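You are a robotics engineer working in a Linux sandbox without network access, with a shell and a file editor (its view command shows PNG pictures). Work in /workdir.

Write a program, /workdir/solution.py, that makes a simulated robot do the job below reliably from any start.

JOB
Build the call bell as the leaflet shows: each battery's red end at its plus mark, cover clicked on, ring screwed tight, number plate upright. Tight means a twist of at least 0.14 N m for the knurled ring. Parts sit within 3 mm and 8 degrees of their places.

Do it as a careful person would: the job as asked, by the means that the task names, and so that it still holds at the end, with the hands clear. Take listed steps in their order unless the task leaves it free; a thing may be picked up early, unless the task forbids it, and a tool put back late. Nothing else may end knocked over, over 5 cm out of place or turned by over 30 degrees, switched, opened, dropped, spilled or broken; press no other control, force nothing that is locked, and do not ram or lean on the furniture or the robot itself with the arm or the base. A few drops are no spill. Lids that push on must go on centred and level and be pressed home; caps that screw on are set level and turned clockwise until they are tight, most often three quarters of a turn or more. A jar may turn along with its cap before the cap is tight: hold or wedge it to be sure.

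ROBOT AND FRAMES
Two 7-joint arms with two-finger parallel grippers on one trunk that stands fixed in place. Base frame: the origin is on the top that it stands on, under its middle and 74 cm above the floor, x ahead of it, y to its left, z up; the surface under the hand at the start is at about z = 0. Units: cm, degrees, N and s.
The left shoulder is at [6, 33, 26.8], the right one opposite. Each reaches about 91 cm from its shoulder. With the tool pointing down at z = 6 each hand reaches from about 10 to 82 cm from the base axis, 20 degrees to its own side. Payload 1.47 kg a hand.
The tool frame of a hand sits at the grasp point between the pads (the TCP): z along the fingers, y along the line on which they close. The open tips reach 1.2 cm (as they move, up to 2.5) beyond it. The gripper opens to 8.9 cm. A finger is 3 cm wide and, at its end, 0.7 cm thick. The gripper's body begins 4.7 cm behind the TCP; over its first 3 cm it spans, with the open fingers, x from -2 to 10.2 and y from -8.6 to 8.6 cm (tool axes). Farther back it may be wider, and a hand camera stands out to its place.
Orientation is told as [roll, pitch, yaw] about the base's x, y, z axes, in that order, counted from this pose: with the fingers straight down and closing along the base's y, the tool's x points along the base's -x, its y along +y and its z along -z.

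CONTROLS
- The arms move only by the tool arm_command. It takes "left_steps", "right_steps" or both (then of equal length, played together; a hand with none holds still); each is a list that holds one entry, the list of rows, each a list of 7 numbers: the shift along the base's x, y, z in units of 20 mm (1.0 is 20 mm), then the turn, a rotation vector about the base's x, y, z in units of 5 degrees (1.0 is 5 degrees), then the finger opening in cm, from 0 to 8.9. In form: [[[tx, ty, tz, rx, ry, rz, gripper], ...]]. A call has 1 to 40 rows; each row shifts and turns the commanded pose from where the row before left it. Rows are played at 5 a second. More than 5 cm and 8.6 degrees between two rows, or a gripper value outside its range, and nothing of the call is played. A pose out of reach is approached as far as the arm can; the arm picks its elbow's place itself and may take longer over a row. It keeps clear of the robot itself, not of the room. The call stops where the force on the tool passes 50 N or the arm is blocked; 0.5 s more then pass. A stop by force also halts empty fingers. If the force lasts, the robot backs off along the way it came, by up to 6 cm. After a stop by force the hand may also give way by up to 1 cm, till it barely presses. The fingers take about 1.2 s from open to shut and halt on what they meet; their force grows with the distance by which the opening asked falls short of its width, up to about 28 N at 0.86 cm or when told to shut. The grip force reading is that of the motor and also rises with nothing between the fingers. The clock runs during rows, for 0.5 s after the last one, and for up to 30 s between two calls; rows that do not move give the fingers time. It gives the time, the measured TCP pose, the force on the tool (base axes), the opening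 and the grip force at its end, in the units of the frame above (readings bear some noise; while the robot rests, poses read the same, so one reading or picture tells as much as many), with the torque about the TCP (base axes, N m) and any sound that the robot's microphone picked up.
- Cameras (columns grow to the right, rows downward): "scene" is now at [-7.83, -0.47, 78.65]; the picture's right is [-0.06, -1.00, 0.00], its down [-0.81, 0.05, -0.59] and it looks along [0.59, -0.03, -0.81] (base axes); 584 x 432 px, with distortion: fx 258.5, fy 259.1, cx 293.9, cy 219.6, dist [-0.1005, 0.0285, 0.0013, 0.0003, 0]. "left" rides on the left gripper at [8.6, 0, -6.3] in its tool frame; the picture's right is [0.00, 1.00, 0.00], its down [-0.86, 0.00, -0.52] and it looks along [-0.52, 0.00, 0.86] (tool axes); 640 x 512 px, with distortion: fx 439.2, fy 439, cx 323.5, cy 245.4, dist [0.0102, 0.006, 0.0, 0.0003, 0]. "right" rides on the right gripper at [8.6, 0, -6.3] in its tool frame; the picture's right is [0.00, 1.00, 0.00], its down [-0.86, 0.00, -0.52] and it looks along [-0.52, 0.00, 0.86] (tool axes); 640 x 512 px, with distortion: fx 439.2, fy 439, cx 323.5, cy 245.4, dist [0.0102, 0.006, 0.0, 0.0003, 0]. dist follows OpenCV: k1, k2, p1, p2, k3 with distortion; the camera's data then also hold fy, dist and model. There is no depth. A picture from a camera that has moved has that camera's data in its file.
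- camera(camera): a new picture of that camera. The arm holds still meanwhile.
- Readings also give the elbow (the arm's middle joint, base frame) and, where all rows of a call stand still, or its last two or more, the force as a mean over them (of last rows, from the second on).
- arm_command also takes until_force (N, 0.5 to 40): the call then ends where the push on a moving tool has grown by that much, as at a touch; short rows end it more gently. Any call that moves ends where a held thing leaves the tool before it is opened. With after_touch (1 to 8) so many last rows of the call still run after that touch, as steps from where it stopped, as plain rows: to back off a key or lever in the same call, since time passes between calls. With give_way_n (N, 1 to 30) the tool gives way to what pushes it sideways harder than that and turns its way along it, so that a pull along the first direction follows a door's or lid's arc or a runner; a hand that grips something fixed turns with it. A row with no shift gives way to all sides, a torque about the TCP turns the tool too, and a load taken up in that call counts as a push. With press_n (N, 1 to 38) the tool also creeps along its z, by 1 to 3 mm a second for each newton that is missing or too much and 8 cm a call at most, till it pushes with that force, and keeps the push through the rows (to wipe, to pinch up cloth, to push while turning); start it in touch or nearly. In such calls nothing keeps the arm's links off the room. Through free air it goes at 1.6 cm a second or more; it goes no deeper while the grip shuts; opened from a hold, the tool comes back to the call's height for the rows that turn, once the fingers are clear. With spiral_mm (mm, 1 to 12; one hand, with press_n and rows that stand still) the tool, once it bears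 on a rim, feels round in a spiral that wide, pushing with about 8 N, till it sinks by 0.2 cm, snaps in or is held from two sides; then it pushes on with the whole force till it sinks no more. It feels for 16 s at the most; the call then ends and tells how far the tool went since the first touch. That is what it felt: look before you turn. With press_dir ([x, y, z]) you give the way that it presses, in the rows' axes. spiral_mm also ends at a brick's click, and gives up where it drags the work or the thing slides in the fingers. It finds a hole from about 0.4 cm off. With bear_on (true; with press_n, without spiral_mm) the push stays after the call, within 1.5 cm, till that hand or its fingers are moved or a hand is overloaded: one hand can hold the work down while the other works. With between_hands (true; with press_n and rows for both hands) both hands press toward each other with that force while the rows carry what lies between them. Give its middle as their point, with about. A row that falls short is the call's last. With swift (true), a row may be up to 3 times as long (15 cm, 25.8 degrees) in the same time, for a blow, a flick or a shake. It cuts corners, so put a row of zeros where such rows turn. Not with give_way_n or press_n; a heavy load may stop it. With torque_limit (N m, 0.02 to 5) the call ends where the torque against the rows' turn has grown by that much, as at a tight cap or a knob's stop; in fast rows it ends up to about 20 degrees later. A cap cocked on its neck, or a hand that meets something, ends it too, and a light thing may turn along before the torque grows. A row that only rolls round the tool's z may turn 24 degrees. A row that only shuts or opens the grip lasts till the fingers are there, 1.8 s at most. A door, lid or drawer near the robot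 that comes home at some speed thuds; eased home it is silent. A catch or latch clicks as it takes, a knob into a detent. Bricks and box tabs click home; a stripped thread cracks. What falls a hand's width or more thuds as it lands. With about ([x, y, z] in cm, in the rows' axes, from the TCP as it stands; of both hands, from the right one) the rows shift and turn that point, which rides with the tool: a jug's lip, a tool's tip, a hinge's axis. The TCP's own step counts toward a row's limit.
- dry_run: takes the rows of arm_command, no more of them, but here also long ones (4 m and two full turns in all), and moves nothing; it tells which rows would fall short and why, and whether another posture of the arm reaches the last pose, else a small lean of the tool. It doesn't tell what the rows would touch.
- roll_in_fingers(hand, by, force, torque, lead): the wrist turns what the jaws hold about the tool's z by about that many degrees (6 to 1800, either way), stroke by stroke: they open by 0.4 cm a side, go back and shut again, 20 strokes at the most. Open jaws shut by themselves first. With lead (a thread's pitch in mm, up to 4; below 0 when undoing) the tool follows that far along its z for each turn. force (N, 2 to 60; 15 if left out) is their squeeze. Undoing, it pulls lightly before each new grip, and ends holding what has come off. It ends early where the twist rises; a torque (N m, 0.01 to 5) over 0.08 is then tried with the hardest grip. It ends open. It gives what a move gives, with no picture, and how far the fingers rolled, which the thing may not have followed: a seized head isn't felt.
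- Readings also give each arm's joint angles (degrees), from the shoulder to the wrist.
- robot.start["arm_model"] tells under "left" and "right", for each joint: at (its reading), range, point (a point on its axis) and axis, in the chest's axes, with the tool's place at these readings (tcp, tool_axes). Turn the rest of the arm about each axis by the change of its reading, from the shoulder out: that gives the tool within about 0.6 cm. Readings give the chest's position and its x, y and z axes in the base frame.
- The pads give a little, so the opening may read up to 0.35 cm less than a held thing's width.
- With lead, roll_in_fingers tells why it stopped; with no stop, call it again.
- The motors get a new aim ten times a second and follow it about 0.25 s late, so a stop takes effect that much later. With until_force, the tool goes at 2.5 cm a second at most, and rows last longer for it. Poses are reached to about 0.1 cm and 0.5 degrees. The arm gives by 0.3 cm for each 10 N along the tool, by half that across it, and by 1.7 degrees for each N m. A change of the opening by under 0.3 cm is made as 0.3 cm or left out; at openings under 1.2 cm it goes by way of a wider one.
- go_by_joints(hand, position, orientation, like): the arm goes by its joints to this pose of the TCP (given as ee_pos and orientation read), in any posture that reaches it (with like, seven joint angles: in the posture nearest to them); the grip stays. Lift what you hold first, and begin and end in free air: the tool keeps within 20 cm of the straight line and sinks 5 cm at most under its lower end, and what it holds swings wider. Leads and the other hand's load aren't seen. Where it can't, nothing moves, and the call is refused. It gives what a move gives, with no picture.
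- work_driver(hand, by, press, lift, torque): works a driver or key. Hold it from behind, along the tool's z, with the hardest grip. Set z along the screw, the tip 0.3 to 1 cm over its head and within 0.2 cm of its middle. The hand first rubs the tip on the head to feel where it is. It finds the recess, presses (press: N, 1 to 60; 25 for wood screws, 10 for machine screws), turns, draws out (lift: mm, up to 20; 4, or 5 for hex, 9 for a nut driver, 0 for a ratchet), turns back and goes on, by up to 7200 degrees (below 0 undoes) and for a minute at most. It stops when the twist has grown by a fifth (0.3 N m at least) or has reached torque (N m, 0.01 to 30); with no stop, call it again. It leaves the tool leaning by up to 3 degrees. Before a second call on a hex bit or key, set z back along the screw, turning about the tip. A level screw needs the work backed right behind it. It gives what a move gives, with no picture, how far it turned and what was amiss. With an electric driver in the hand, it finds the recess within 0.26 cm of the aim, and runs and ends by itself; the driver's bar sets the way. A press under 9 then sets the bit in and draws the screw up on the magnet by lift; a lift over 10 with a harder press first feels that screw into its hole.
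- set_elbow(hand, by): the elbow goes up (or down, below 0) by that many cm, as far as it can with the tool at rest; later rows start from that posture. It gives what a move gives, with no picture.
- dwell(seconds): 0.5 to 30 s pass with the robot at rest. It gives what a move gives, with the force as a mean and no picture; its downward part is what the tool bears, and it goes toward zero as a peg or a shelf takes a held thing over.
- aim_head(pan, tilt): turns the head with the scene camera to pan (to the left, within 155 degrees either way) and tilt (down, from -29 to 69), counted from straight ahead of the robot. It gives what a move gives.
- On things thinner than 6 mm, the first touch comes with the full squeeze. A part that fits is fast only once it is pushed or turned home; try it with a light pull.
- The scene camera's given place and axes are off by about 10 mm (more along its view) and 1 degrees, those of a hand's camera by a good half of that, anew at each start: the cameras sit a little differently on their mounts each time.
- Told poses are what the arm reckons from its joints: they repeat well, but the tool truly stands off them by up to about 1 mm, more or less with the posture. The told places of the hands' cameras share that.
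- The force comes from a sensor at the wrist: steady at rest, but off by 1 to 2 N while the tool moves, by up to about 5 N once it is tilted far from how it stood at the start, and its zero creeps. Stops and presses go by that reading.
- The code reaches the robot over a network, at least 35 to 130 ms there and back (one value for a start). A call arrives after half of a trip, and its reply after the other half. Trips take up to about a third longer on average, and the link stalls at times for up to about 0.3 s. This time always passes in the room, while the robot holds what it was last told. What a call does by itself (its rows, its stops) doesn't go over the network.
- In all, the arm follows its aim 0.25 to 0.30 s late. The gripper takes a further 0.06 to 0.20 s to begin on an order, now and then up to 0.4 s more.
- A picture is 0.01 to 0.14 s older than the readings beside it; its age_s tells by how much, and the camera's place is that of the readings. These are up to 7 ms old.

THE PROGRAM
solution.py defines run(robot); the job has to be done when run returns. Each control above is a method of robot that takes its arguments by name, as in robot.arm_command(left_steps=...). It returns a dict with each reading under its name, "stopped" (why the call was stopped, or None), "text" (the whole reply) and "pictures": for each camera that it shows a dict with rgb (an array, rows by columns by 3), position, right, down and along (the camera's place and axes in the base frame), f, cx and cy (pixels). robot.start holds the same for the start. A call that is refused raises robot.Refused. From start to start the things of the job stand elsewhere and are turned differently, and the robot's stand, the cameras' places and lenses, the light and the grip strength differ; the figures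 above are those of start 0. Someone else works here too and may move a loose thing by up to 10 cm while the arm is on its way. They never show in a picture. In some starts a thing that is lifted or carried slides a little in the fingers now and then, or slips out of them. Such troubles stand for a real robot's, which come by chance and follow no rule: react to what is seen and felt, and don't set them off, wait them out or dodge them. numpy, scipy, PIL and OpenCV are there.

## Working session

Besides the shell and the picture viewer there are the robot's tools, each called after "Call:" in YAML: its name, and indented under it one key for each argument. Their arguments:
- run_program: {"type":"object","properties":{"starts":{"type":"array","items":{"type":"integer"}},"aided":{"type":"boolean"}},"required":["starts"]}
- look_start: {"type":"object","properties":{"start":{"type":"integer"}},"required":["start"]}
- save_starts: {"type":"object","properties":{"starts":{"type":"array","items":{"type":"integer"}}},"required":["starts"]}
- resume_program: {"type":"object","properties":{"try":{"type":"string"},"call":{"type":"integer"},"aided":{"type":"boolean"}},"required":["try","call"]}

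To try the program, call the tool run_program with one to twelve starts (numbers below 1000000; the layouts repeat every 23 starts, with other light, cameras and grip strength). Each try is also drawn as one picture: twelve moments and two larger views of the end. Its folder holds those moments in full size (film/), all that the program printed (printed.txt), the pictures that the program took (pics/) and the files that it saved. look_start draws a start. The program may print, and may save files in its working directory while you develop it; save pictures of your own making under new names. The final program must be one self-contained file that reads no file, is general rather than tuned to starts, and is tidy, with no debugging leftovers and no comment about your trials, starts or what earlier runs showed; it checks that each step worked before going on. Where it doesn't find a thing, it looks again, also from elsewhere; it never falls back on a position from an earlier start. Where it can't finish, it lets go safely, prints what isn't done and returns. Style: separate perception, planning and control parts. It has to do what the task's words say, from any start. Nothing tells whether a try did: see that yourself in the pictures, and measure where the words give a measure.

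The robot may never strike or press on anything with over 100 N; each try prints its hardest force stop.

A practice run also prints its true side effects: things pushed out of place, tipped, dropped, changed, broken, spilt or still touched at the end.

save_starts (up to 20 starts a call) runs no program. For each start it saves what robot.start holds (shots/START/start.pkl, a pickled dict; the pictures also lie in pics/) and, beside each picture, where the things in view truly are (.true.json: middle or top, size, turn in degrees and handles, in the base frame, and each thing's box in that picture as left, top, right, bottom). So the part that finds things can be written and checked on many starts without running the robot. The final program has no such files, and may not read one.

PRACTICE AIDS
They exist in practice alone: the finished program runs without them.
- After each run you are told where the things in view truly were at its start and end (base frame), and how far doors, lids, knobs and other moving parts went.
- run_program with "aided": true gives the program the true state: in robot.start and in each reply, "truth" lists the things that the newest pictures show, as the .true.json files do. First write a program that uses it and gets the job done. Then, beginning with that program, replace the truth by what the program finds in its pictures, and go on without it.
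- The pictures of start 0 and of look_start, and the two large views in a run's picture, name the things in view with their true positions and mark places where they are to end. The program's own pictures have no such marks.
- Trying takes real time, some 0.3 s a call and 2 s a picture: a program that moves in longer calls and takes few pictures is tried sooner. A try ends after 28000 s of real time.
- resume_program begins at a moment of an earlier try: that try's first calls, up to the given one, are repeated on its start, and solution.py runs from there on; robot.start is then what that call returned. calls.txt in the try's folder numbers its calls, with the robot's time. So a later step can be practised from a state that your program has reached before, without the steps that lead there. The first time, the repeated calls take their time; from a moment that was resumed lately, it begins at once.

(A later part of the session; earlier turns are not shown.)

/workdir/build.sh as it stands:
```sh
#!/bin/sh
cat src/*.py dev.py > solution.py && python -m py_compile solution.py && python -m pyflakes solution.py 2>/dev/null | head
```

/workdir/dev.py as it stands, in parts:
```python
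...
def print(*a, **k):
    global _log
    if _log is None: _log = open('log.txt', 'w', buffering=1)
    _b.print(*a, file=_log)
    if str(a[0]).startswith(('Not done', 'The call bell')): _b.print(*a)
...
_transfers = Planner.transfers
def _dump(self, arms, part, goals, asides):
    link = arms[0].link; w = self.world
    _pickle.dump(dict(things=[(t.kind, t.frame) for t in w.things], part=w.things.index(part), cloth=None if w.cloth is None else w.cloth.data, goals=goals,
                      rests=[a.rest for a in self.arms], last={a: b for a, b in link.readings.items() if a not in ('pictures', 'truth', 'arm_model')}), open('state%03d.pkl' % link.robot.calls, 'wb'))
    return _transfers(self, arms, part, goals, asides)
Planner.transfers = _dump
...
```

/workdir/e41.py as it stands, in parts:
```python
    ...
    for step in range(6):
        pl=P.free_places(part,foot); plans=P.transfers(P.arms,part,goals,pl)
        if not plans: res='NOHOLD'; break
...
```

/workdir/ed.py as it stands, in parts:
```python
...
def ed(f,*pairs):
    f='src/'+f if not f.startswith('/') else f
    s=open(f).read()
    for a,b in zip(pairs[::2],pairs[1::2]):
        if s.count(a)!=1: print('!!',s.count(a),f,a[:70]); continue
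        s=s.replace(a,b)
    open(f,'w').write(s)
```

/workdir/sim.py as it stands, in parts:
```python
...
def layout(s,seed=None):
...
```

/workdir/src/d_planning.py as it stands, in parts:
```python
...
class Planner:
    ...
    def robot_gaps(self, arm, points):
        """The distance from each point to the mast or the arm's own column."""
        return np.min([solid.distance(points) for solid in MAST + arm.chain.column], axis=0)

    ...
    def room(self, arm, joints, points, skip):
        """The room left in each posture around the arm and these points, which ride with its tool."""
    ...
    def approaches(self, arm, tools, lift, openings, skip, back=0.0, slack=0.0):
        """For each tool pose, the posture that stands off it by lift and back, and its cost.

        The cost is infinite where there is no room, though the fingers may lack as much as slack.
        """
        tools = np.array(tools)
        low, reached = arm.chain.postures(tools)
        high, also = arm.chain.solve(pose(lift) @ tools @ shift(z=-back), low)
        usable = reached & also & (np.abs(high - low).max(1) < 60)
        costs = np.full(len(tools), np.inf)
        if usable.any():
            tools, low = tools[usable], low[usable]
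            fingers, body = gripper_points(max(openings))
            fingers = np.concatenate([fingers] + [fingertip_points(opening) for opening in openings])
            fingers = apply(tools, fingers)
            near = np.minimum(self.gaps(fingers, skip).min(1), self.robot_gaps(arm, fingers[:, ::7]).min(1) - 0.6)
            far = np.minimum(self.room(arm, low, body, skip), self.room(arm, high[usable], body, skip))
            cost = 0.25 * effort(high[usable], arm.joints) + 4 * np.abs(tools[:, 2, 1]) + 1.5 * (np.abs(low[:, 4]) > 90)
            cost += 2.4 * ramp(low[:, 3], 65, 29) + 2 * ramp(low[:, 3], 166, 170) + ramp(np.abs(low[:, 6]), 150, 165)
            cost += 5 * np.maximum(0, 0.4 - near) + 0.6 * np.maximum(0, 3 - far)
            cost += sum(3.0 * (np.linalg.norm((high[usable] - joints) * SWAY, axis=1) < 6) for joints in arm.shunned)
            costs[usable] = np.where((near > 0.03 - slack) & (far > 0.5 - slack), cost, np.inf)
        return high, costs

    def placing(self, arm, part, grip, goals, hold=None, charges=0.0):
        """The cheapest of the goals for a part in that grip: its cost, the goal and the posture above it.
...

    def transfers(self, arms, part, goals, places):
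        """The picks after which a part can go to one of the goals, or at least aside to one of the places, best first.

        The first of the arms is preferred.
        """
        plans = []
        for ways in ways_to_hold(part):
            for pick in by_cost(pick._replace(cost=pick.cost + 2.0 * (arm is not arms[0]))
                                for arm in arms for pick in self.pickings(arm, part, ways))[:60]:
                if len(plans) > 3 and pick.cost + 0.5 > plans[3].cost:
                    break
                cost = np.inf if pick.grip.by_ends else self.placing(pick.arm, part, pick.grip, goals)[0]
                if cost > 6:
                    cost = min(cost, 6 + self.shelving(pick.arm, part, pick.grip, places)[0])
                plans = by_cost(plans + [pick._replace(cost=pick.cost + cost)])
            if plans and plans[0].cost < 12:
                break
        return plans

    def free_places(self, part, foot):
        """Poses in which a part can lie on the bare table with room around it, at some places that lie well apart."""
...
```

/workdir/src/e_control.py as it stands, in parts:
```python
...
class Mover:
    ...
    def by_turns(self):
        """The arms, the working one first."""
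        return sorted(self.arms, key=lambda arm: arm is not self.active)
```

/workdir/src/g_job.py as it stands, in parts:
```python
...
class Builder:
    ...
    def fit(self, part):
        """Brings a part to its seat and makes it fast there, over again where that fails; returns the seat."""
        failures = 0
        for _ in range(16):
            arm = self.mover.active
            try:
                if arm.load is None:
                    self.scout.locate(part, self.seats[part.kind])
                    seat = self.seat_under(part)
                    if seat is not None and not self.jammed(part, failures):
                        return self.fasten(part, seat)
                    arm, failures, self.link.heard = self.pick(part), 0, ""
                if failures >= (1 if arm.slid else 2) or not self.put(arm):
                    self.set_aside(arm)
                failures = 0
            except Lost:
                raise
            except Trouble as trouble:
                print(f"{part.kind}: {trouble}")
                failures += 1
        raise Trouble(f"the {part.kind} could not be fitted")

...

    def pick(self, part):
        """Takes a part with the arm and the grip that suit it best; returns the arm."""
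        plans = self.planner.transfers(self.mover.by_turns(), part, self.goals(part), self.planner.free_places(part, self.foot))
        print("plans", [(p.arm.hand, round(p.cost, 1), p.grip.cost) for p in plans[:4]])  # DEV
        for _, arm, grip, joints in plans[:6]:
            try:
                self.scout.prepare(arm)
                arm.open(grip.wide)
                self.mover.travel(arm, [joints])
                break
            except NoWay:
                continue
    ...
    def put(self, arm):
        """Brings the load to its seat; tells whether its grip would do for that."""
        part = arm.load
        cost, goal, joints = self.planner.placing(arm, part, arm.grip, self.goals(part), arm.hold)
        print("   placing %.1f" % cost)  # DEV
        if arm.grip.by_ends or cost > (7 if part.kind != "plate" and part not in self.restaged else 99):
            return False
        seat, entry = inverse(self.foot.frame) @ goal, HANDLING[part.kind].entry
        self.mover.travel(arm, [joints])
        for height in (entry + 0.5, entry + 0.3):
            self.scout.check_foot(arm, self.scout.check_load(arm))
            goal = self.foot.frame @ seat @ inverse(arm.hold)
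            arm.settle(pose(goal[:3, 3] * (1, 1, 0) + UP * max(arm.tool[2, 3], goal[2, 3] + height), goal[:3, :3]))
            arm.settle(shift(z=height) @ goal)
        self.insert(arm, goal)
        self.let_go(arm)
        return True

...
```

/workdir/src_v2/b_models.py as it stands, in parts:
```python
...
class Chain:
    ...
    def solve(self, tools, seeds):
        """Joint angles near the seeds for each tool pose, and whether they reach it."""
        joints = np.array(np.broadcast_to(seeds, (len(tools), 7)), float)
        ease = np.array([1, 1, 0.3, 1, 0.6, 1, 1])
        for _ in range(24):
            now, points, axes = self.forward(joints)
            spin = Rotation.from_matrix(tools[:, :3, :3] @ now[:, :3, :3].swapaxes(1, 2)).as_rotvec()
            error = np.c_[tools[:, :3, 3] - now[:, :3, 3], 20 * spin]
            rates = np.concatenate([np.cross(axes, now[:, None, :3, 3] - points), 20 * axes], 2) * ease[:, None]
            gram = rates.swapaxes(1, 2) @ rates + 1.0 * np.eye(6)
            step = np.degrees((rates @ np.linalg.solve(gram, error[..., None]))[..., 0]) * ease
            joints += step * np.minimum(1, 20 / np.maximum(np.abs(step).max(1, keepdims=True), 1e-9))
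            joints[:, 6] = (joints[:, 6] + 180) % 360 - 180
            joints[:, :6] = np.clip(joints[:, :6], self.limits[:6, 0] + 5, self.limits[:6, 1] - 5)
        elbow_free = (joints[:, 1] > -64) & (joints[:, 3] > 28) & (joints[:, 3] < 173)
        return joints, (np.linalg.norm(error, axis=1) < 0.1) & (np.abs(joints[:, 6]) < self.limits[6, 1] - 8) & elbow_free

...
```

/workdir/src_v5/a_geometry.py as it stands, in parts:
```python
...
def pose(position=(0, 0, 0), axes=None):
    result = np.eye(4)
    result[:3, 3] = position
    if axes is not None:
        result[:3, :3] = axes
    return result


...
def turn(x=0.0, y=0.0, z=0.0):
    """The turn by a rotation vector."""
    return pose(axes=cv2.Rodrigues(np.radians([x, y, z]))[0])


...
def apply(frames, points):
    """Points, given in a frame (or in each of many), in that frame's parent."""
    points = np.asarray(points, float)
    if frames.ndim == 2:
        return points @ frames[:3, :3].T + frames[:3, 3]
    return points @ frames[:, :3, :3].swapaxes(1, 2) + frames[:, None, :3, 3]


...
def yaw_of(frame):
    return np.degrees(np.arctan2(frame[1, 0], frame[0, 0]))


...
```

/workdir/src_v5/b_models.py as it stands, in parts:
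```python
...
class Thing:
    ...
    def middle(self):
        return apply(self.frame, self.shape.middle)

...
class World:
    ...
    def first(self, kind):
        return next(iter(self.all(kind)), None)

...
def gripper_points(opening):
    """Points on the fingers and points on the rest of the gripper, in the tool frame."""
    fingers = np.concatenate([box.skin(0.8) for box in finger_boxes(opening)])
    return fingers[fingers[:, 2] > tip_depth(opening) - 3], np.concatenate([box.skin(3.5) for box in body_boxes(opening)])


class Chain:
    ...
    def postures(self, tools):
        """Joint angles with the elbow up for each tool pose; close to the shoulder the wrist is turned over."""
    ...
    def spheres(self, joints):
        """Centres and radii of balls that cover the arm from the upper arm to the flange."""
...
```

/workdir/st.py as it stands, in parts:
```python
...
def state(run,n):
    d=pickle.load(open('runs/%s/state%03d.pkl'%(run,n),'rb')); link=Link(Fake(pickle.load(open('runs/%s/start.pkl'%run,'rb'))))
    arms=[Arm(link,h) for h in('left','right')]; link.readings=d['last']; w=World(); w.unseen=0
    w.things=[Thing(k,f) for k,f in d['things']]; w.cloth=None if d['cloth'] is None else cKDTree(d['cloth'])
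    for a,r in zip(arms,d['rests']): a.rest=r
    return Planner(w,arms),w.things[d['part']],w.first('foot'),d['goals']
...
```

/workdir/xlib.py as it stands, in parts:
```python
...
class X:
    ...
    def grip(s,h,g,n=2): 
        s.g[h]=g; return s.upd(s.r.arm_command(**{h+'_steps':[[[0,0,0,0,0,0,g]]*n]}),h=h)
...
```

```bash
cd /workdir && f() { python lg.py $1 a $2 $3 | grep -B1 " ar " | grep -v "^--\|check\|foot\|plans" | sed -E 's/ cpu[0-9.]+//; s/Mz [-0-9.]+ //; s/; the commanded pose.*//; s/stopped in row//' | cut -c1-210; python lg.py $1 a $2 $3 | grep -B1 "picture" | grep " go " | sed -E 's/.*(#[0-9]+).*( q .*)/\1\2/' | tr '\n' ' '; echo; }; f 029_start120 87 92; f 029_start120 103 107;  f 029_start120 119 123; f 029_start120 149 153; f 029_start120 181 188; echo; f 029_start117 337 345; f 029_start117 355 370; sed -n 275,350p src/b_models.py
```

```text
 #88 t166 ar r [16.63, -34.31, 6.0] [-0.2, -24.6, 172.1] F [0.4, -0.3, 0.7] w 2.28 {'until_force': 12}
 #89 t167 ar r [16.65, -34.32, 6.0] [-0.2, -24.6, 172.0] F [0.1, -0.2, 0.7] w 2.28 {'until_force': 12}
 #90 t168 ar r [16.65, -34.32, 6.0] [-0.2, -24.6, 172.0] F [0.5, -0.1, 0.6] w 2.28 {'until_force': 12}
 #91 t169 ar r [16.65, -34.32, 6.0] [-0.2, -24.6, 172.1] F [0.3, -0.3, 0.6] w 2.28 {'until_force': 5} ["right hand out of reach, approached as far as the arm can: row 1 (row 1: the arm would meet the robot's bo
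 #92 t170 ar r [16.65, -34.32, 6.0] [-0.2, -24.6, 172.1] F [0.4, -0.3, 0.5] w 2.28

 #104 t196 ar r [17.0, -34.2, 6.82] [0.1, -25.0, -175.9] F [0.5, -0.3, 0.6] w 2.88 {'until_force': 12} ["right hand out of reach, approached as far as the arm can: row 5 (row 5: the arm would meet the robot's b
 #105 t197 ar r [17.0, -34.22, 6.83] [0.1, -25.0, -176.0] F [0.4, -0.1, 0.3] w 2.88 {'until_force': 12} ["right hand out of reach, approached as far as the arm can: row 1 (row 1: the arm would meet the robot's 
 #106 t198 ar r [17.0, -34.21, 6.83] [0.1, -25.0, -176.0] F [0.4, -0.2, 0.5] w 2.88 {'until_force': 12} ["right hand out of reach, approached as far as the arm can: row 1 (row 1: the arm would meet the robot's 
 #107 t198 ar r [17.0, -34.22, 6.83] [0.1, -25.0, -176.0] F [0.3, -0.1, 0.5] w 2.88 ["right hand out of reach, approached as far as the arm can: row 1 (row 1: the arm would meet the robot's body; short by 1.1 c

 #119 t225 ar r [16.69, -34.39, 5.96] [-0.2, -25.1, 172.2] F [0.3, -0.3, 0.3] w 2.28 {'until_force': 12}
 #120 t226 ar r [16.69, -34.4, 5.97] [-0.2, -25.1, 172.2] F [0.1, -0.3, 0.5] w 2.28 {'until_force': 12}
 #121 t227 ar r [16.69, -34.39, 5.97] [-0.2, -25.1, 172.2] F [0.2, -0.2, 0.5] w 2.28 {'until_force': 12}
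 #122 t230 ar r [16.72, -34.39, 5.76] [-0.2, -25.1, 172.2] F [0.5, -0.3, 0.3] w 2.28 {'until_force': 5}
 #123 t231 ar r [16.72, -34.39, 5.76] [-0.2, -25.1, 172.2] F [0.4, -0.4, 0.3] w 2.28

 #150 t294 ar r [17.0, -34.14, 6.78] [0.2, -25.1, -176.0] F [0.1, -0.1, 0.5] w 2.88 {'until_force': 12} ["right hand out of reach, approached as far as the arm can: row 5 (row 5: the arm would meet the robot's 
 #151 t295 ar r [17.01, -34.15, 6.78] [0.2, -25.1, -176.0] F [0.0, -0.3, 0.4] w 2.88 {'until_force': 12} ["right hand out of reach, approached as far as the arm can: row 1 (row 1: the arm would meet the robot's
 #152 t295 ar r [17.01, -34.15, 6.78] [0.2, -25.1, -176.0] F [0.0, -0.1, 0.6] w 2.88 {'until_force': 12} ["right hand out of reach, approached as far as the arm can: row 1 (row 1: the arm would meet the robot's
 #153 t296 ar r [17.01, -34.15, 6.78] [0.2, -25.1, -176.0] F [0.2, -0.2, 0.7] w 2.88 ["right hand out of reach, approached as far as the arm can: row 1 (row 1: the arm would meet the robot's body; short by 1.1 

 #181 t357 ar r [17.77, -34.43, 5.84] [0.0, -25.1, 171.9] F [0.1, -0.1, 0.6] w 2.28 {'until_force': 12}
 #182 t358 ar r [17.63, -34.48, 5.84] [-0.2, -24.6, 172.5] F [0.2, -0.5, 0.8] w 2.28 {'until_force': 12}
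 #183 t360 ar r [17.61, -34.47, 3.07] [-0.1, -24.9, 172.2] F [0.2, -0.3, 0.4] w 2.28 {'until_force': 5}
 #184 t362 ar r [17.61, -34.47, 3.07] [-0.1, -24.9, 172.2] F [0.3, -0.3, 0.4] w 1.4
185/p42  imprint battery 0.80 249 171
 #186 t364 ar r [17.69, -34.45, 5.77] [-0.1, -24.7, 172.2] F [2.2, -1.1, -1.3] w 1.4


 #341 t552 ar l [23.24, 0.48, 9.84] [-0.2, -0.3, -126.7] F [-0.3, -0.2, -0.7] w 0.49 {'until_force': 12}
 #342 t553 ar l [23.29, 0.45, 8.96] [0.2, 0.0, -126.7] F [-0.7, 0.1, 0.6] w 0.49 {'until_force': 12} [' 4 (left hand): TOUCHt']
 #345 t556 ar l [23.27, 0.4, 8.94] [0.1, 0.1, -127.2] F [-0.6, 0.3, 0.4] w 0.49 {'until_force': 12} [' 4 (left hand): TOUCHt']
#339 q [56, -7, 6, 148, 1, 38, 114] dq 6 #343 q [56, -7, 7, 148, 1, 38, 115] dq 6 
 #356 t569 ar l [23.12, 0.32, 7.57] [-0.1, 1.5, -126.8] F [-0.3, -0.2, -0.7] w 0.49 {'until_force': 12}
 #358 t570 ar l [23.13, 0.33, 7.37] [0.3, 1.2, -127.3] F [-0.6, 0.0, -0.8] w 0.49 {'until_force': 12}
 #359 t572 ar l [23.15, 0.29, 7.18] [0.3, 1.1, -127.1] F [-0.7, 0.1, -0.1] w 0.49 {'until_force': 4.5} [' 5 (left hand): TOUCHt']
359/p80  first touch 1.08
 #360 t589 ar l [23.4, 0.18, 7.15] [0.6, 1.3, -127.6] F [0.4, 2.1, 8.3] w 0.49 {'press_n': 16, 'press_dir': [0.0, 0.0, -1.0], 'spiral_mm': 2.5} ['the left tool went since the first touch: [0.21, 0.03, -0.02]']
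 #361 t590 ar l [23.29, 0.17, 7.18] [0.3, 1.5, -127.1] F [0.4, -0.5, 1.8] w 0.49
361/p80  after spiral 1.05
 #362 t591 ar l [23.12, 0.47, 9.47] [0.2, 1.6, -127.1] F [-0.6, -0.2, -0.8] w 0.49
 #365 t594 ar l [23.11, 0.34, 7.58] [-0.2, 1.2, -126.6] F [-0.4, -0.3, -0.8] w 0.49 {'until_force': 12}
 #367 t595 ar l [23.05, 0.29, 7.38] [0.1, 1.6, -127.1] F [-0.4, -0.3, -0.7] w 0.49 {'until_force': 12}
 #368 t597 ar l [23.1, 0.21, 7.17] [0.1, 1.6, -127.1] F [-0.4, 0.0, 0.2] w 0.49 {'until_force': 4.5} [' 6 (left hand): TOUCHt']
368/p82  first touch 1.07
 #369 t603 ar l [23.37, 0.56, 6.1] [-0.2, 0.9, -127.3] F [-0.6, 0.0, 0.0] w 0.49 {'press_n': 16, 'press_dir': [0.0, 0.0, -1.0], 'spiral_mm': 2.5} ['the left tool went since the first touch: [0.26, 0.33, -1.05]'
 #370 t604 ar l [23.37, 0.54, 6.1] [-0.2, 0.8, -127.3] F [-0.7, -0.1, -0.5] w 0.49
#363 q [60, -6, 3, 148, -2, 39, 117] dq 2 
        points, axes = [], []
        for point, axis, angle in zip(self.points, self.axes, angles.T):
            points.append(frames[:, :3, :3] @ point + frames[:, :3, 3])
            axes.append(frames[:, :3, :3] @ axis)
            cross = np.cross(np.eye(3), axis)
            step = np.tile(np.eye(4), (len(angles), 1, 1))
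            step[:, :3, :3] += np.sin(angle)[:, None, None] * cross + (1 - np.cos(angle))[:, None, None] * (cross @ cross)
            step[:, :3, 3] = point - step[:, :3, :3] @ point
            frames = frames @ step
        return frames @ self.tool, np.stack(points, 1), np.stack(axes, 1)

    def solve(self, tools, seeds, free_rounds=0):
        """Joint angles near the seeds for each tool pose, and whether they reach it.

        For the first free_rounds, the last joint may go round past its stop.
        """
        joints = np.array(np.broadcast_to(seeds, (len(tools), 7)), float)
        at_stop = np.zeros(joints.shape, bool)
        for index in range(20 + free_rounds):
            now, points, axes = self.forward(joints)
            spin = Rotation.from_matrix(tools[:, :3, :3] @ now[:, :3, :3].swapaxes(1, 2)).as_rotvec()
            error = np.c_[tools[:, :3, 3] - now[:, :3, 3], 20 * spin]
            ease = np.where(at_stop, 0.01, [1, 1, 0.3, 1, 0.6, 1, 1])
            rates = np.concatenate([np.cross(axes, now[:, None, :3, 3] - points), 20 * axes], 2) * ease[..., None]
            gram = rates.swapaxes(1, 2) @ rates + 0.5 * np.eye(6)
            step = np.degrees((rates @ np.linalg.solve(gram, error[..., None]))[..., 0]) * ease
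            wanted = joints + step * np.minimum(1, 20 / np.maximum(np.abs(step).max(1, keepdims=True), 1e-9))
            joints = np.clip(wanted, *self.limits.T)
            if index < free_rounds:
                joints[:, 6] = wanted[:, 6] = (wanted[:, 6] + 180) % 360 - 180
            at_stop = joints != wanted
        return joints, (np.linalg.norm(error, axis=1) < 0.1) & (np.abs(joints[:, 2]) < 75)

    def postures(self, tools):
        """Joint angles with the elbow up for each tool pose; close to the shoulder the wrist is turned over."""
        out = tools[:, :3, 3] - 12 * tools[:, :3, 2] - self.shoulder
        bearing = np.degrees(np.arctan2(out[:, 1], out[:, 0])) * np.sign(self.axes[0, 2])
        joints, reached = np.zeros((len(tools), 7)), np.zeros(len(tools), bool)
        for seed, limit in (((20, 0, 100, 0, 60), np.inf), ((-5, 0, 155, 150, -25), 32), ((-5, 0, 155, -150, -25), 32)):
            todo = ~reached & (np.hypot(out[:, 0], out[:, 1]) < limit)
            if todo.any():
                seeds = np.c_[bearing[todo], np.tile([*seed, 0], (todo.sum(), 1))]
                now, _, axes = self.forward(seeds)
                wanted, has = tools[todo, :3, 0], now[:, :3, 0]
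                seeds[:, 6] = np.degrees(np.arctan2((np.cross(has, wanted) * axes[:, 6]).sum(1), (has * wanted).sum(1)))
                joints[todo], reached[todo] = self.solve(tools[todo], seeds, 10)
        return joints, reached

    def spheres(self, joints):
        """Centres and radii of balls that cover the arm from the upper arm to the flange."""
        tools, points, axes = self.forward(joints)
        elbow, wrist, flange = points[:, 3], points[:, 5], points[:, 6]
        bend = wrist + axes[:, 4] * ((elbow - wrist) * axes[:, 4]).sum(1, keepdims=True)
        centres = [(points[:, 0] + points[:, 2]) / 2, points[:, 2], elbow]
        centres += [bend + share * (wrist - bend) for share in (0, 0.2, 0.4, 0.6, 0.8, 1)]
        centres += [flange - depth * tools[:, :3, 2] for depth in (9.7, 5, 0.5)]
        return np.stack(centres, 1), np.array([8, 8, 9, 7, 6.5, 6.5, 6.5, 7, 7.5, 7, 6, 5.5])

    @lru_cache
    def all_spheres(self, joints):
        """Centres and radii of balls that cover the column, the arm and the gripper in one posture."""
        centres, radii = self.spheres(joints)
        column = grid(*self.shoulder[:2, None], (4, 12, 20, 28))
        hand = apply(self.forward(joints)[0][0], [(0, 0, -9), (8, 0, -8), (0, 0, -1)])
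        return np.r_[column, centres[0], hand], np.r_[5.5, 5.5, 7, 7, radii, 9, 4, 7]

    def bodies(self, joints):
        """Convex heaps of points that cover the arm, with its column and its gripper."""
        centres, radii = self.spheres(joints)
        ball = unit(grid((-1, 0, 1), (-1, 0, 1), (-1, 0, 1)))
        balls = [centre + radius * ball for centre, radius in zip([self.shoulder, *centres[0]], [8, *radii])]
        hand = apply(self.forward(joints)[0][0], np.concatenate(gripper_points(WIDE_OPEN)))
        column = np.concatenate([solid.corners() for solid in self.column])
        return [column, hand] + [np.r_[a, b] for a, b in zip(balls, balls[1:])]
```

```bash
cd /workdir && cat > p1.py <<'E'
from ed import ed
ed('d_planning.py',
'''            far = np.minimum(self.room(arm, low, body, skip), self.room(arm, high[usable], body, skip))
''','''            far, firm = (np.minimum(self.room(arm, low, body, things), self.room(arm, high[usable], body, things))
                         for things in (skip, [*skip, self.world.first("leaflet")]))
''',
'''            cost += 5 * np.maximum(0, 0.4 - near) + 0.6 * np.maximum(0, 3 - far)
''','''            cost += 5 * np.maximum(0, 0.4 - near) + 0.6 * np.maximum(0, 3 - far) + 6 * np.maximum(0, 0.5 - far)
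''',
'''(near > 0.03 - slack) & (far > 0.5 - slack)''','''np.min([near - 0.03, firm - 0.5, far + 1.0], axis=0) > -slack''',
'''        The cost is infinite where there is no room, though the fingers may lack as much as slack.
''','''        The cost is high within the leaflet's margin, and infinite where more room is lacking than slack.
''')
E
python p1.py; grep -n "self.column" src/b_models.py | head -1; cat > e45.py <<'E'
from st import *
P,part,foot,goals=state('029_start122',192); t=time.time(); pl=P.transfers(P.arms,part,goals,P.free_places(part,foot)); print(time.time()-t)
for p in pl[:8]: print(p.arm.hand,round(p.cost,1),p.grip.cost,P.placing(p.arm,part,p.grip,goals)[0])
P,part,foot,goals=state('029_start120',82); arm=P.arms[1]
for pos,o,w in [((16.63,-34.31,6.0),(-.2,-24.6,172.1),2.3),((17,-34.2,6.82),(.1,-25,-175.9),2.9),((16.72,-34.39,5.76),(-.2,-25.1,172.2),2.3),((17.61,-34.47,3.07),(-.1,-24.9,172.2),2.3)]:
    T=pose(pos,Rotation.from_euler('xyz',o,degrees=True).as_matrix())@turn(y=180); b=gripper_points(w)[1]; g=P.robot_gaps(arm,apply(T,b)); k=g.argmin(); q=arm.chain.postures(T[None])[0]; c,r=arm.chain.spheres(q)
    print(g[k].round(2),b[k],apply(T,b[k]),q.round(),(np.linalg.norm(apply(T,b)[:,None]-c[0,:2],axis=-1)-8).min().round(1),(P.robot_gaps(arm,c[:,3:])-r[3:]).round(1))
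E
python e45.py
```

```text
269:        self.column = [Drum(radius, zs, self.shoulder[:2]) for radius, zs in ((6.4, (0, 1.3)), (5.0, (1.3, 14)), (6.5, (14, 33)))]
9.524181604385376
left 8.2 0.0 inf
left 9.1 1.0 12.526971998062635
left 9.2 1.0 inf
left 9.2 1.0 inf
left 9.4 0.8 12.342733796863298
left 9.8 2.0 inf
left 9.9 1.5 11.031610531934694
left 10.0 2.0 10.612424861086764
1.84 [-5.8  0.  -7. ] [ 14.29 -34.01  14.78] [[ -58.   13.   54.  153.  169.  -45. -164.]] 15.2 [[19.5 15.4 12.1 11.  12.  13.7  7.5  6.5  5.1]]
2.09 [-5.8 -2.5 -7. ] [ 14.53 -31.86  15.61] [[ -55.   13.   60.  153.  166.  -47. -166.]] 14.9 [[19.6 15.5 12.3 11.2 12.1 14.   7.9  6.9  5.5]]
2.01 [-5.8  0.  -7. ] [ 14.45 -34.1   14.56] [[ -53.   14.   50.  153.  169.  -44. -165.]] 15.4 [[19.5 15.4 12.3 11.3 12.3 14.   7.8  6.8  5.4]]
3.58 [-5.8  0.  -7. ] [ 15.32 -34.17  11.86] [[ -35.   18.   31.  150.  169.  -40. -165.]] 17.1 [[19.4 15.8 13.1 12.7 13.6 14.8  8.6  7.6  6.2]]
```

```bash
cd /workdir && cat > p1.py <<'E'
from ed import ed
ed('d_planning.py',
'''    def transfers(self, arms, part, goals, places):
        """The picks after which a part can go to one of the goals, or at least aside to one of the places, best first.
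''','''    def transfers(self, arms, part, goals, places, charge):
        """The picks after which a part can go to one of the goals or, at a charge, aside to one of the places; best first.
''',
'''                if cost > 6:
                    cost = min(cost, 6 + self.shelving''','''                if cost > charge:
                    cost = min(cost, charge + self.shelving''')
ed('g_job.py',
'''        plans = self.planner.transfers(self.mover.by_turns(), part, self.goals(part), self.planner.free_places(part, self.foot))
''','''        places = self.planner.free_places(part, self.foot)
        plans = self.planner.transfers(self.mover.by_turns(), part, self.goals(part), places, self.regrip_cost(part))
''',
'''    def pick(self, part):
''','''    def regrip_cost(self, part):
        """What it counts to put a part down for a better grip, of which there is little hope a second time."""
        return 20 if part in self.restaged or part.kind == "plate" else 6

    def pick(self, part):
''',
'''cost > (7 if part.kind != "plate" and part not in self.restaged else 99):''','''cost > self.regrip_cost(part) + 1:''',
'for _ in range(16):','for _ in range(24):')
E
python p1.py; sed -i 's/def _dump(self, arms, part, goals, asides):/def _dump(self, arms, part, goals, *asides):/; s/return _transfers(self, arms, part, goals, asides)/return _transfers(self, arms, part, goals, *asides)/' dev.py; sed -i 's/P.transfers(P.arms,part,goals,pl)/P.transfers(P.arms,part,goals,pl,6)/' st.py e41.py; cat sim.py
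```

```text
"""kinematic rehearsal of the whole job from the true layouts: python sim.py [-j seed] [-v] starts..."""
import lab
from tp import *
import io,contextlib,os,builtins
G=lab.__dict__
class Bot:
    class Refused(Exception): pass
    def __init__(s,st):
        s.start=st; s.r={k:v for k,v in st.items() if k!='pictures'}; s.ch={h:Chain(st,h) for h in('left','right')}; s.n=0; s.short=[]; s.minroom=99; s.legs=0
    def setq(s,h,q):
        f=s.ch[h].forward(q)[0][0]; s.r[h+'_joint angles']=q; s.r[h+'_ee_pos']=f[:3,3]; s.r[h+'_orientation']=Rotation.from_matrix((f@Arm.FLIP)[:3,:3]).as_euler('xyz',degrees=True)
    def out(s,stopped=None): s.n+=1; return dict(s.r,stopped=stopped,text='heard: snap')
    def go_by_joints(s,hand,position,orientation,like): s.setq(hand,np.array(like)); s.legs+=1; return s.out()
    def arm_command(s,left_steps=None,right_steps=None,**k):
        h='left' if left_steps else 'right'; q=np.array(s.r[h+'_joint angles'],float); f=s.ch[h].forward(q)[0][0]; rows=np.array((left_steps or right_steps)[0])
        for i,r in enumerate(rows):
            f=pose(f[:3,3]+2*r[:3],turn(*(5*r[3:6]))[:3,:3]@f[:3,:3])
            if i%6==5 or i==len(rows)-1: q2,ok=s.ch[h].solve(f[None],q); q=q2[0]
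        if not ok[0]: s.short.append(q.round())
        s.setq(h,q); w=rows[-1][6]; arm=[a for a in s.b.mover.arms if a.hand==h][0]
        if w==0: w=s.width
        s.r[h+'_grip_width']=w
        if 'torque_limit' in k:
            s.turned+=6*len(rows); return s.out('torque' if s.turned>800 else None)
        return s.out()
class V: 
    def __init__(s,eye): s.eye=eye
def layout(s,seed=None):
    f=f'/tmp/truth{s}.pkl'
    if not os.path.exists(f): pickle.dump(truth_of(s),open(f,'wb'))
    w=from_truth(pickle.load(open(f,'rb')))
    for t in w.things:
        z=t.frame[2,3]
        if t.kind in PARTS: t.frame[2,3]=0 if z<.15 and all(b.distance(apply(t.frame,t.shape.skin)).min()>0 for b in w.all('battery board','parts board')) else 1
        else: t.frame[2,3]=0
    if seed is not None:
        rng=np.random.default_rng(seed*100+s)
        for t in w.things:
            if t.kind in PARTS[:-1]+('foot',) and rng.random()<.4:
                for _ in range(50):
                    f=standing(*(t.frame[:2,3]+rng.uniform(-7,7,2)),0,yaw_of(t.frame)+rng.normal()*20); u=t.at(f)
                    if t.kind!='foot' and any(b.distance(f[:3,3]+.5*UP)<0 for b in w.all('battery board','parts board')): f[2,3]=1.01
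                    P=apply(f,t.shape.skin)
                    if all(o.distance(P).min()>0.03 and u.distance(apply(o.frame,o.shape.skin)).min()>0.03 for o in w.besides(t)) and min(np.linalg.norm(P[:,:2]-c,axis=1).min() for c in((6,33),(6,-33),(0,0)))>9 and np.abs(apply(inverse(w.first('leaflet').frame),f[:3,3])[1])>12: t.frame=f; break
    return w
def rehearse(s,seed=None,verbose=False):
    st=pickle.load(open(f'shots/{s}/start.pkl','rb')); bot=Bot(st); bot.turned=0; bot.width=0; b=bot.b=Builder(bot); sc=b.scout; w=layout(s,seed); ev=[]
    sc.snap=lambda arm: V((arm.tool@CAMERA_MOUNT)[:3,3])
    def survey():
        b.mover.clear_view()
        for i,x,y in STATIONS[:4]:
            try: sc.look_at(sc.arms[i],np.array([x,y,0.]),[52],tilts=(0,10,20))
            except NoWay: ev.append('NOSTATION%d'%x)
        sc.foot.frame=w.first('foot').frame; b.world.things=[sc.foot]+w.besides(w.first('foot')); b.world.cloth=w.cloth; b.world.unseen=0
        sc.close_views(sc.foot.middle); return [1,-1]
    def locate(part,seats):
        arm,vs=sc.close_views(part.middle); d=max(np.linalg.norm(v.eye-part.middle) for v in vs); a=angle_between(vs[0].eye-part.middle,vs[1].eye-part.middle)
        if d>30 or a<22: ev.append('view(%s d%.0f a%.0f)'%(part.kind[:3],d,a))
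    sc.survey=survey; sc.locate=locate; sc.prepare=sc.check_foot=sc.check_part=sc.note_load=sc.check_load=lambda *a:None
    tr=b.mover.travel; pk=b.pick; ph=b.press_home; ti=b.tighten; sa=b.set_aside
    def pick(part):
        for a in b.mover.arms: a.holds=(lambda a:lambda w:(setattr(bot,'width',w-.15),bot.r.__setitem__(a.hand+'_grip_width',w-.15),b.link.readings.__setitem__(a.hand+'_grip_width',w-.15),True)[-1])(a)
        arm=pk(part); ev.append('%s:%s%.0f%s'%(part.kind[:3],arm.hand[0],angle_between(arm.grip.hold[:3,2],-UP),'F'*int(abs(arm.joints[4])>80))); return arm
    def press_home(part,seat): bot.width=0; part.frame=b.foot.frame@seat; ph(part,seat)
    def set_aside(arm):
        ev.append('aside'); f=arm.feel; arm.feel=lambda goal,speed: f(goal if speed>1 else shift(z=1.5)@goal); sa(arm); del arm.feel
    b.pick=pick; b.press_home=press_home; b.set_aside=set_aside; b.insert=lambda arm,goal: arm.line(goal)
    def pr(*a,**k):
        if verbose: builtins.print(*a)
        if ': ' in str(a[0]) and str(a[0]) not in ev: ev.append(str(a[0]))
    G['print']=pr; t0=time.time()
    try: b.build(); res='ok'
    except Trouble as t: res='FAIL %s'%t
    try: b.mover.park()
    except Trouble: res+=' NOPARK'
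    builtins.print('%2d'%s,res,' '.join(ev),'legs',bot.legs,'short',bot.short[:2] or '','%.0fs'%(time.time()-t0),flush=True); return b
if __name__=='__main__':
    A=sys.argv[1:]; seed=None
    if A[0]=='-j': seed=int(A[1]); A=A[2:]
    v=A[0]=='-v'
    for s in A[v:]: rehearse(int(s),seed,v)
```

```bash
cd /workdir && export OMP_NUM_THREADS=1; (python sim.py -j 1 $(seq 0 22) > o1.txt 2>&1 & python sim.py -j 2 $(seq 0 22) > o2.txt 2>&1; wait); cat o1.txt o2.txt | grep -c " ok "; cat o1.txt o2.txt | grep "FAIL\|: \|Error\|NO\|array" | cut -c1-330
```

```text
Still running in the background as job /tmp/bash_jobs.1000/a9e188f3b211 (pid 6359).
```

```bash
cat /tmp/bash_jobs.1000/a9e188f3b211/stdout
```

```text
36
 0 FAIL the ring could not be fitted bat:l25 bat:l25 cov:l0 mod:l0 but:l0 view(rin d20 a0) ring: there is no way to get hold of it view(rin d20 a0) view(rin d20 a0) view(rin d20 a0) view(rin d20 a0) view(rin d20 a0) view(rin d20 a0) view(rin d20 a0) view(rin d20 a0) view(rin d20 a0) view(rin d20 a0) view(rin d20 a0) view(rin d20
 2 ok bat:l25 bat:r25F aside bat:r17 battery: there is no clear way for the right arm aside bat:r17 aside bat:r25 aside bat:r17 cov:r12 mod:l0F but:l0 rin:l0F pla:l0 legs 146 short [array([ 119.,  -38.,  -84.,   81.,  -39.,  101., -151.])] 89s
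 7 ok bat:l25 bat:l17F cov:l12 mod:l0 but:l24 rin:l0 pla:l0 legs 95 short [array([ -79.,   10.,   90.,   87.,   -9.,  107., -166.])] 26s
14 ok bat:l25 battery: there is no way to get hold of it bat:l35 aside bat:r25 cov:r0 mod:r24 view(but d20 a0) but:l12 rin:l12 pla:l0 legs 134 short [array([  68.,  -34.,  -77.,  170.,  -64.,   38., -128.])] 106s
16 ok bat:l25 bat:l34F battery: there is no clear way for the left arm aside bat:l25 cov:l12 mod:l0 but:l12 rin:l0 pla:l0 legs 108 short  34s
 2 ok bat:l17 bat:r17 cov:r12 mod:r24 but:r0 rin:r0 pla:r0 legs 101 short [array([ 119.,  -38.,  -84.,   81.,  -39.,  101., -151.])] 30s
 7 ok bat:l25 bat:l17F cov:l0 mod:l0 but:l24 rin:l0 pla:l0 legs 92 short [array([ -79.,   10.,   90.,   87.,   -9.,  107., -166.])] 25s
    for s in A[v:]: rehearse(int(s),seed,v)
    try: b.build(); res='ok'
    ev.append('aside'); f=arm.feel; arm.feel=lambda goal,speed: f(goal if speed>1 else shift(z=1.5)@goal); sa(arm); del arm.feel
    ev.append('aside'); f=arm.feel; arm.feel=lambda goal,speed: f(goal if speed>1 else shift(z=1.5)@goal); sa(arm); del arm.feel
TypeError: rehearse.<locals>.set_aside.<locals>.<lambda>() missing 1 required positional argument: 'speed'
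```

```bash
cd /workdir && sed -i 's/lambda goal,speed: f(goal if speed>1/lambda goal,speed=2,*a: f(goal if speed>1/' sim.py; sed -i "s/        if d>30 or a<22: ev.append(/        if (d>30 or a<22) and len(ev)<14: ev.append(/" sim.py; cat > e46.py <<'E'
from sim import *
w=layout(int(sys.argv[1]),int(sys.argv[2])); print([(t.kind,t.middle.round(1).tolist(),round(yaw_of(t.frame))) for t in w.things])
if w.cloth is not None: print([(t.kind,round(w.cloth.query(t.middle)[0],1)) for t in w.things if w.cloth.query(t.middle)[0]<10])
E
export OMP_NUM_THREADS=1; python e46.py 0 1; tail -n 22 o2.txt | head -2 | cut -c1-200; (python sim.py -j 2 14 15 16 17 > o1.txt 2>&1 & python sim.py -j 2 18 19 20 21 22 > o2.txt 2>&1; wait); cat o1.txt o2.txt | cut -c1-300
```

```text
[('foot', [55.2, 5.6, 1.3], 95), ('battery', [38.1, 6.1, 1.7], 25), ('battery', [22.9, 17.8, 0.7], -75), ('module', [69.4, 4.3, 2.0], -167), ('button', [65.6, 11.3, 1.7], 20), ('plate', [73.5, -0.6, 4.0], -178), ('cover', [33.6, -0.7, 2.1], -89), ('ring', [89.4, 0.6, 1.1], 13), ('leaflet', [54.4, -17.6, 13.2], 176), ('battery board', [31.3, 5.9, 0.5], 174), ('parts board', [73.3, 6.9, 1.0], -178)]
  File "/workdir/sim.py", line 81, in <module>
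    for s in A[v:]: rehearse(int(s),seed,v)
14 ok bat:l17F battery: there is no way to get hold of it bat:l35 aside bat:l25F battery: there is no clear way for the left arm aside battery: there is no free place for it aside aside bat:l17 cov:l12 mod:l12 but:l0 rin:l0 pla:l24 legs 190 short  174s
15 ok bat:l25 bat:l25 cov:l0 mod:l12 but:l0 rin:l0 pla:l12 legs 92 short  22s
16 ok bat:l25 bat:l25 cov:l0 mod:l0 but:l12 rin:l0 pla:l0 legs 92 short  28s
17 ok bat:l25 bat:l17 cov:l0 mod:l0 but:l12 rin:l0 pla:l12 legs 88 short  24s
18 ok bat:l17F bat:l17F cov:l0 mod:l12 but:l12 rin:l12 pla:r12 legs 124 short  35s
19 ok bat:l25 bat:l25 cov:l0 mod:l12 but:l0 rin:l0 pla:l0 legs 86 short  27s
20 ok bat:l17 bat:l25 cov:l0 mod:l0 but:l0 rin:l0 pla:l0 legs 85 short  27s
21 ok bat:l17 bat:l25 cov:l0 mod:l0 but:l0 rin:l0 pla:l0 legs 89 short  25s
22 ok bat:l34 bat:l25 cov:l0 mod:l0 but:l0 rin:l0 pla:l12 legs 84 short  31s
```

```bash
cd /workdir && ./build.sh; du -sh runs; df -h . | tail -1
```

```text
4.9G	runs
/dev/vda        252G  6.6G   75G   9% /
```

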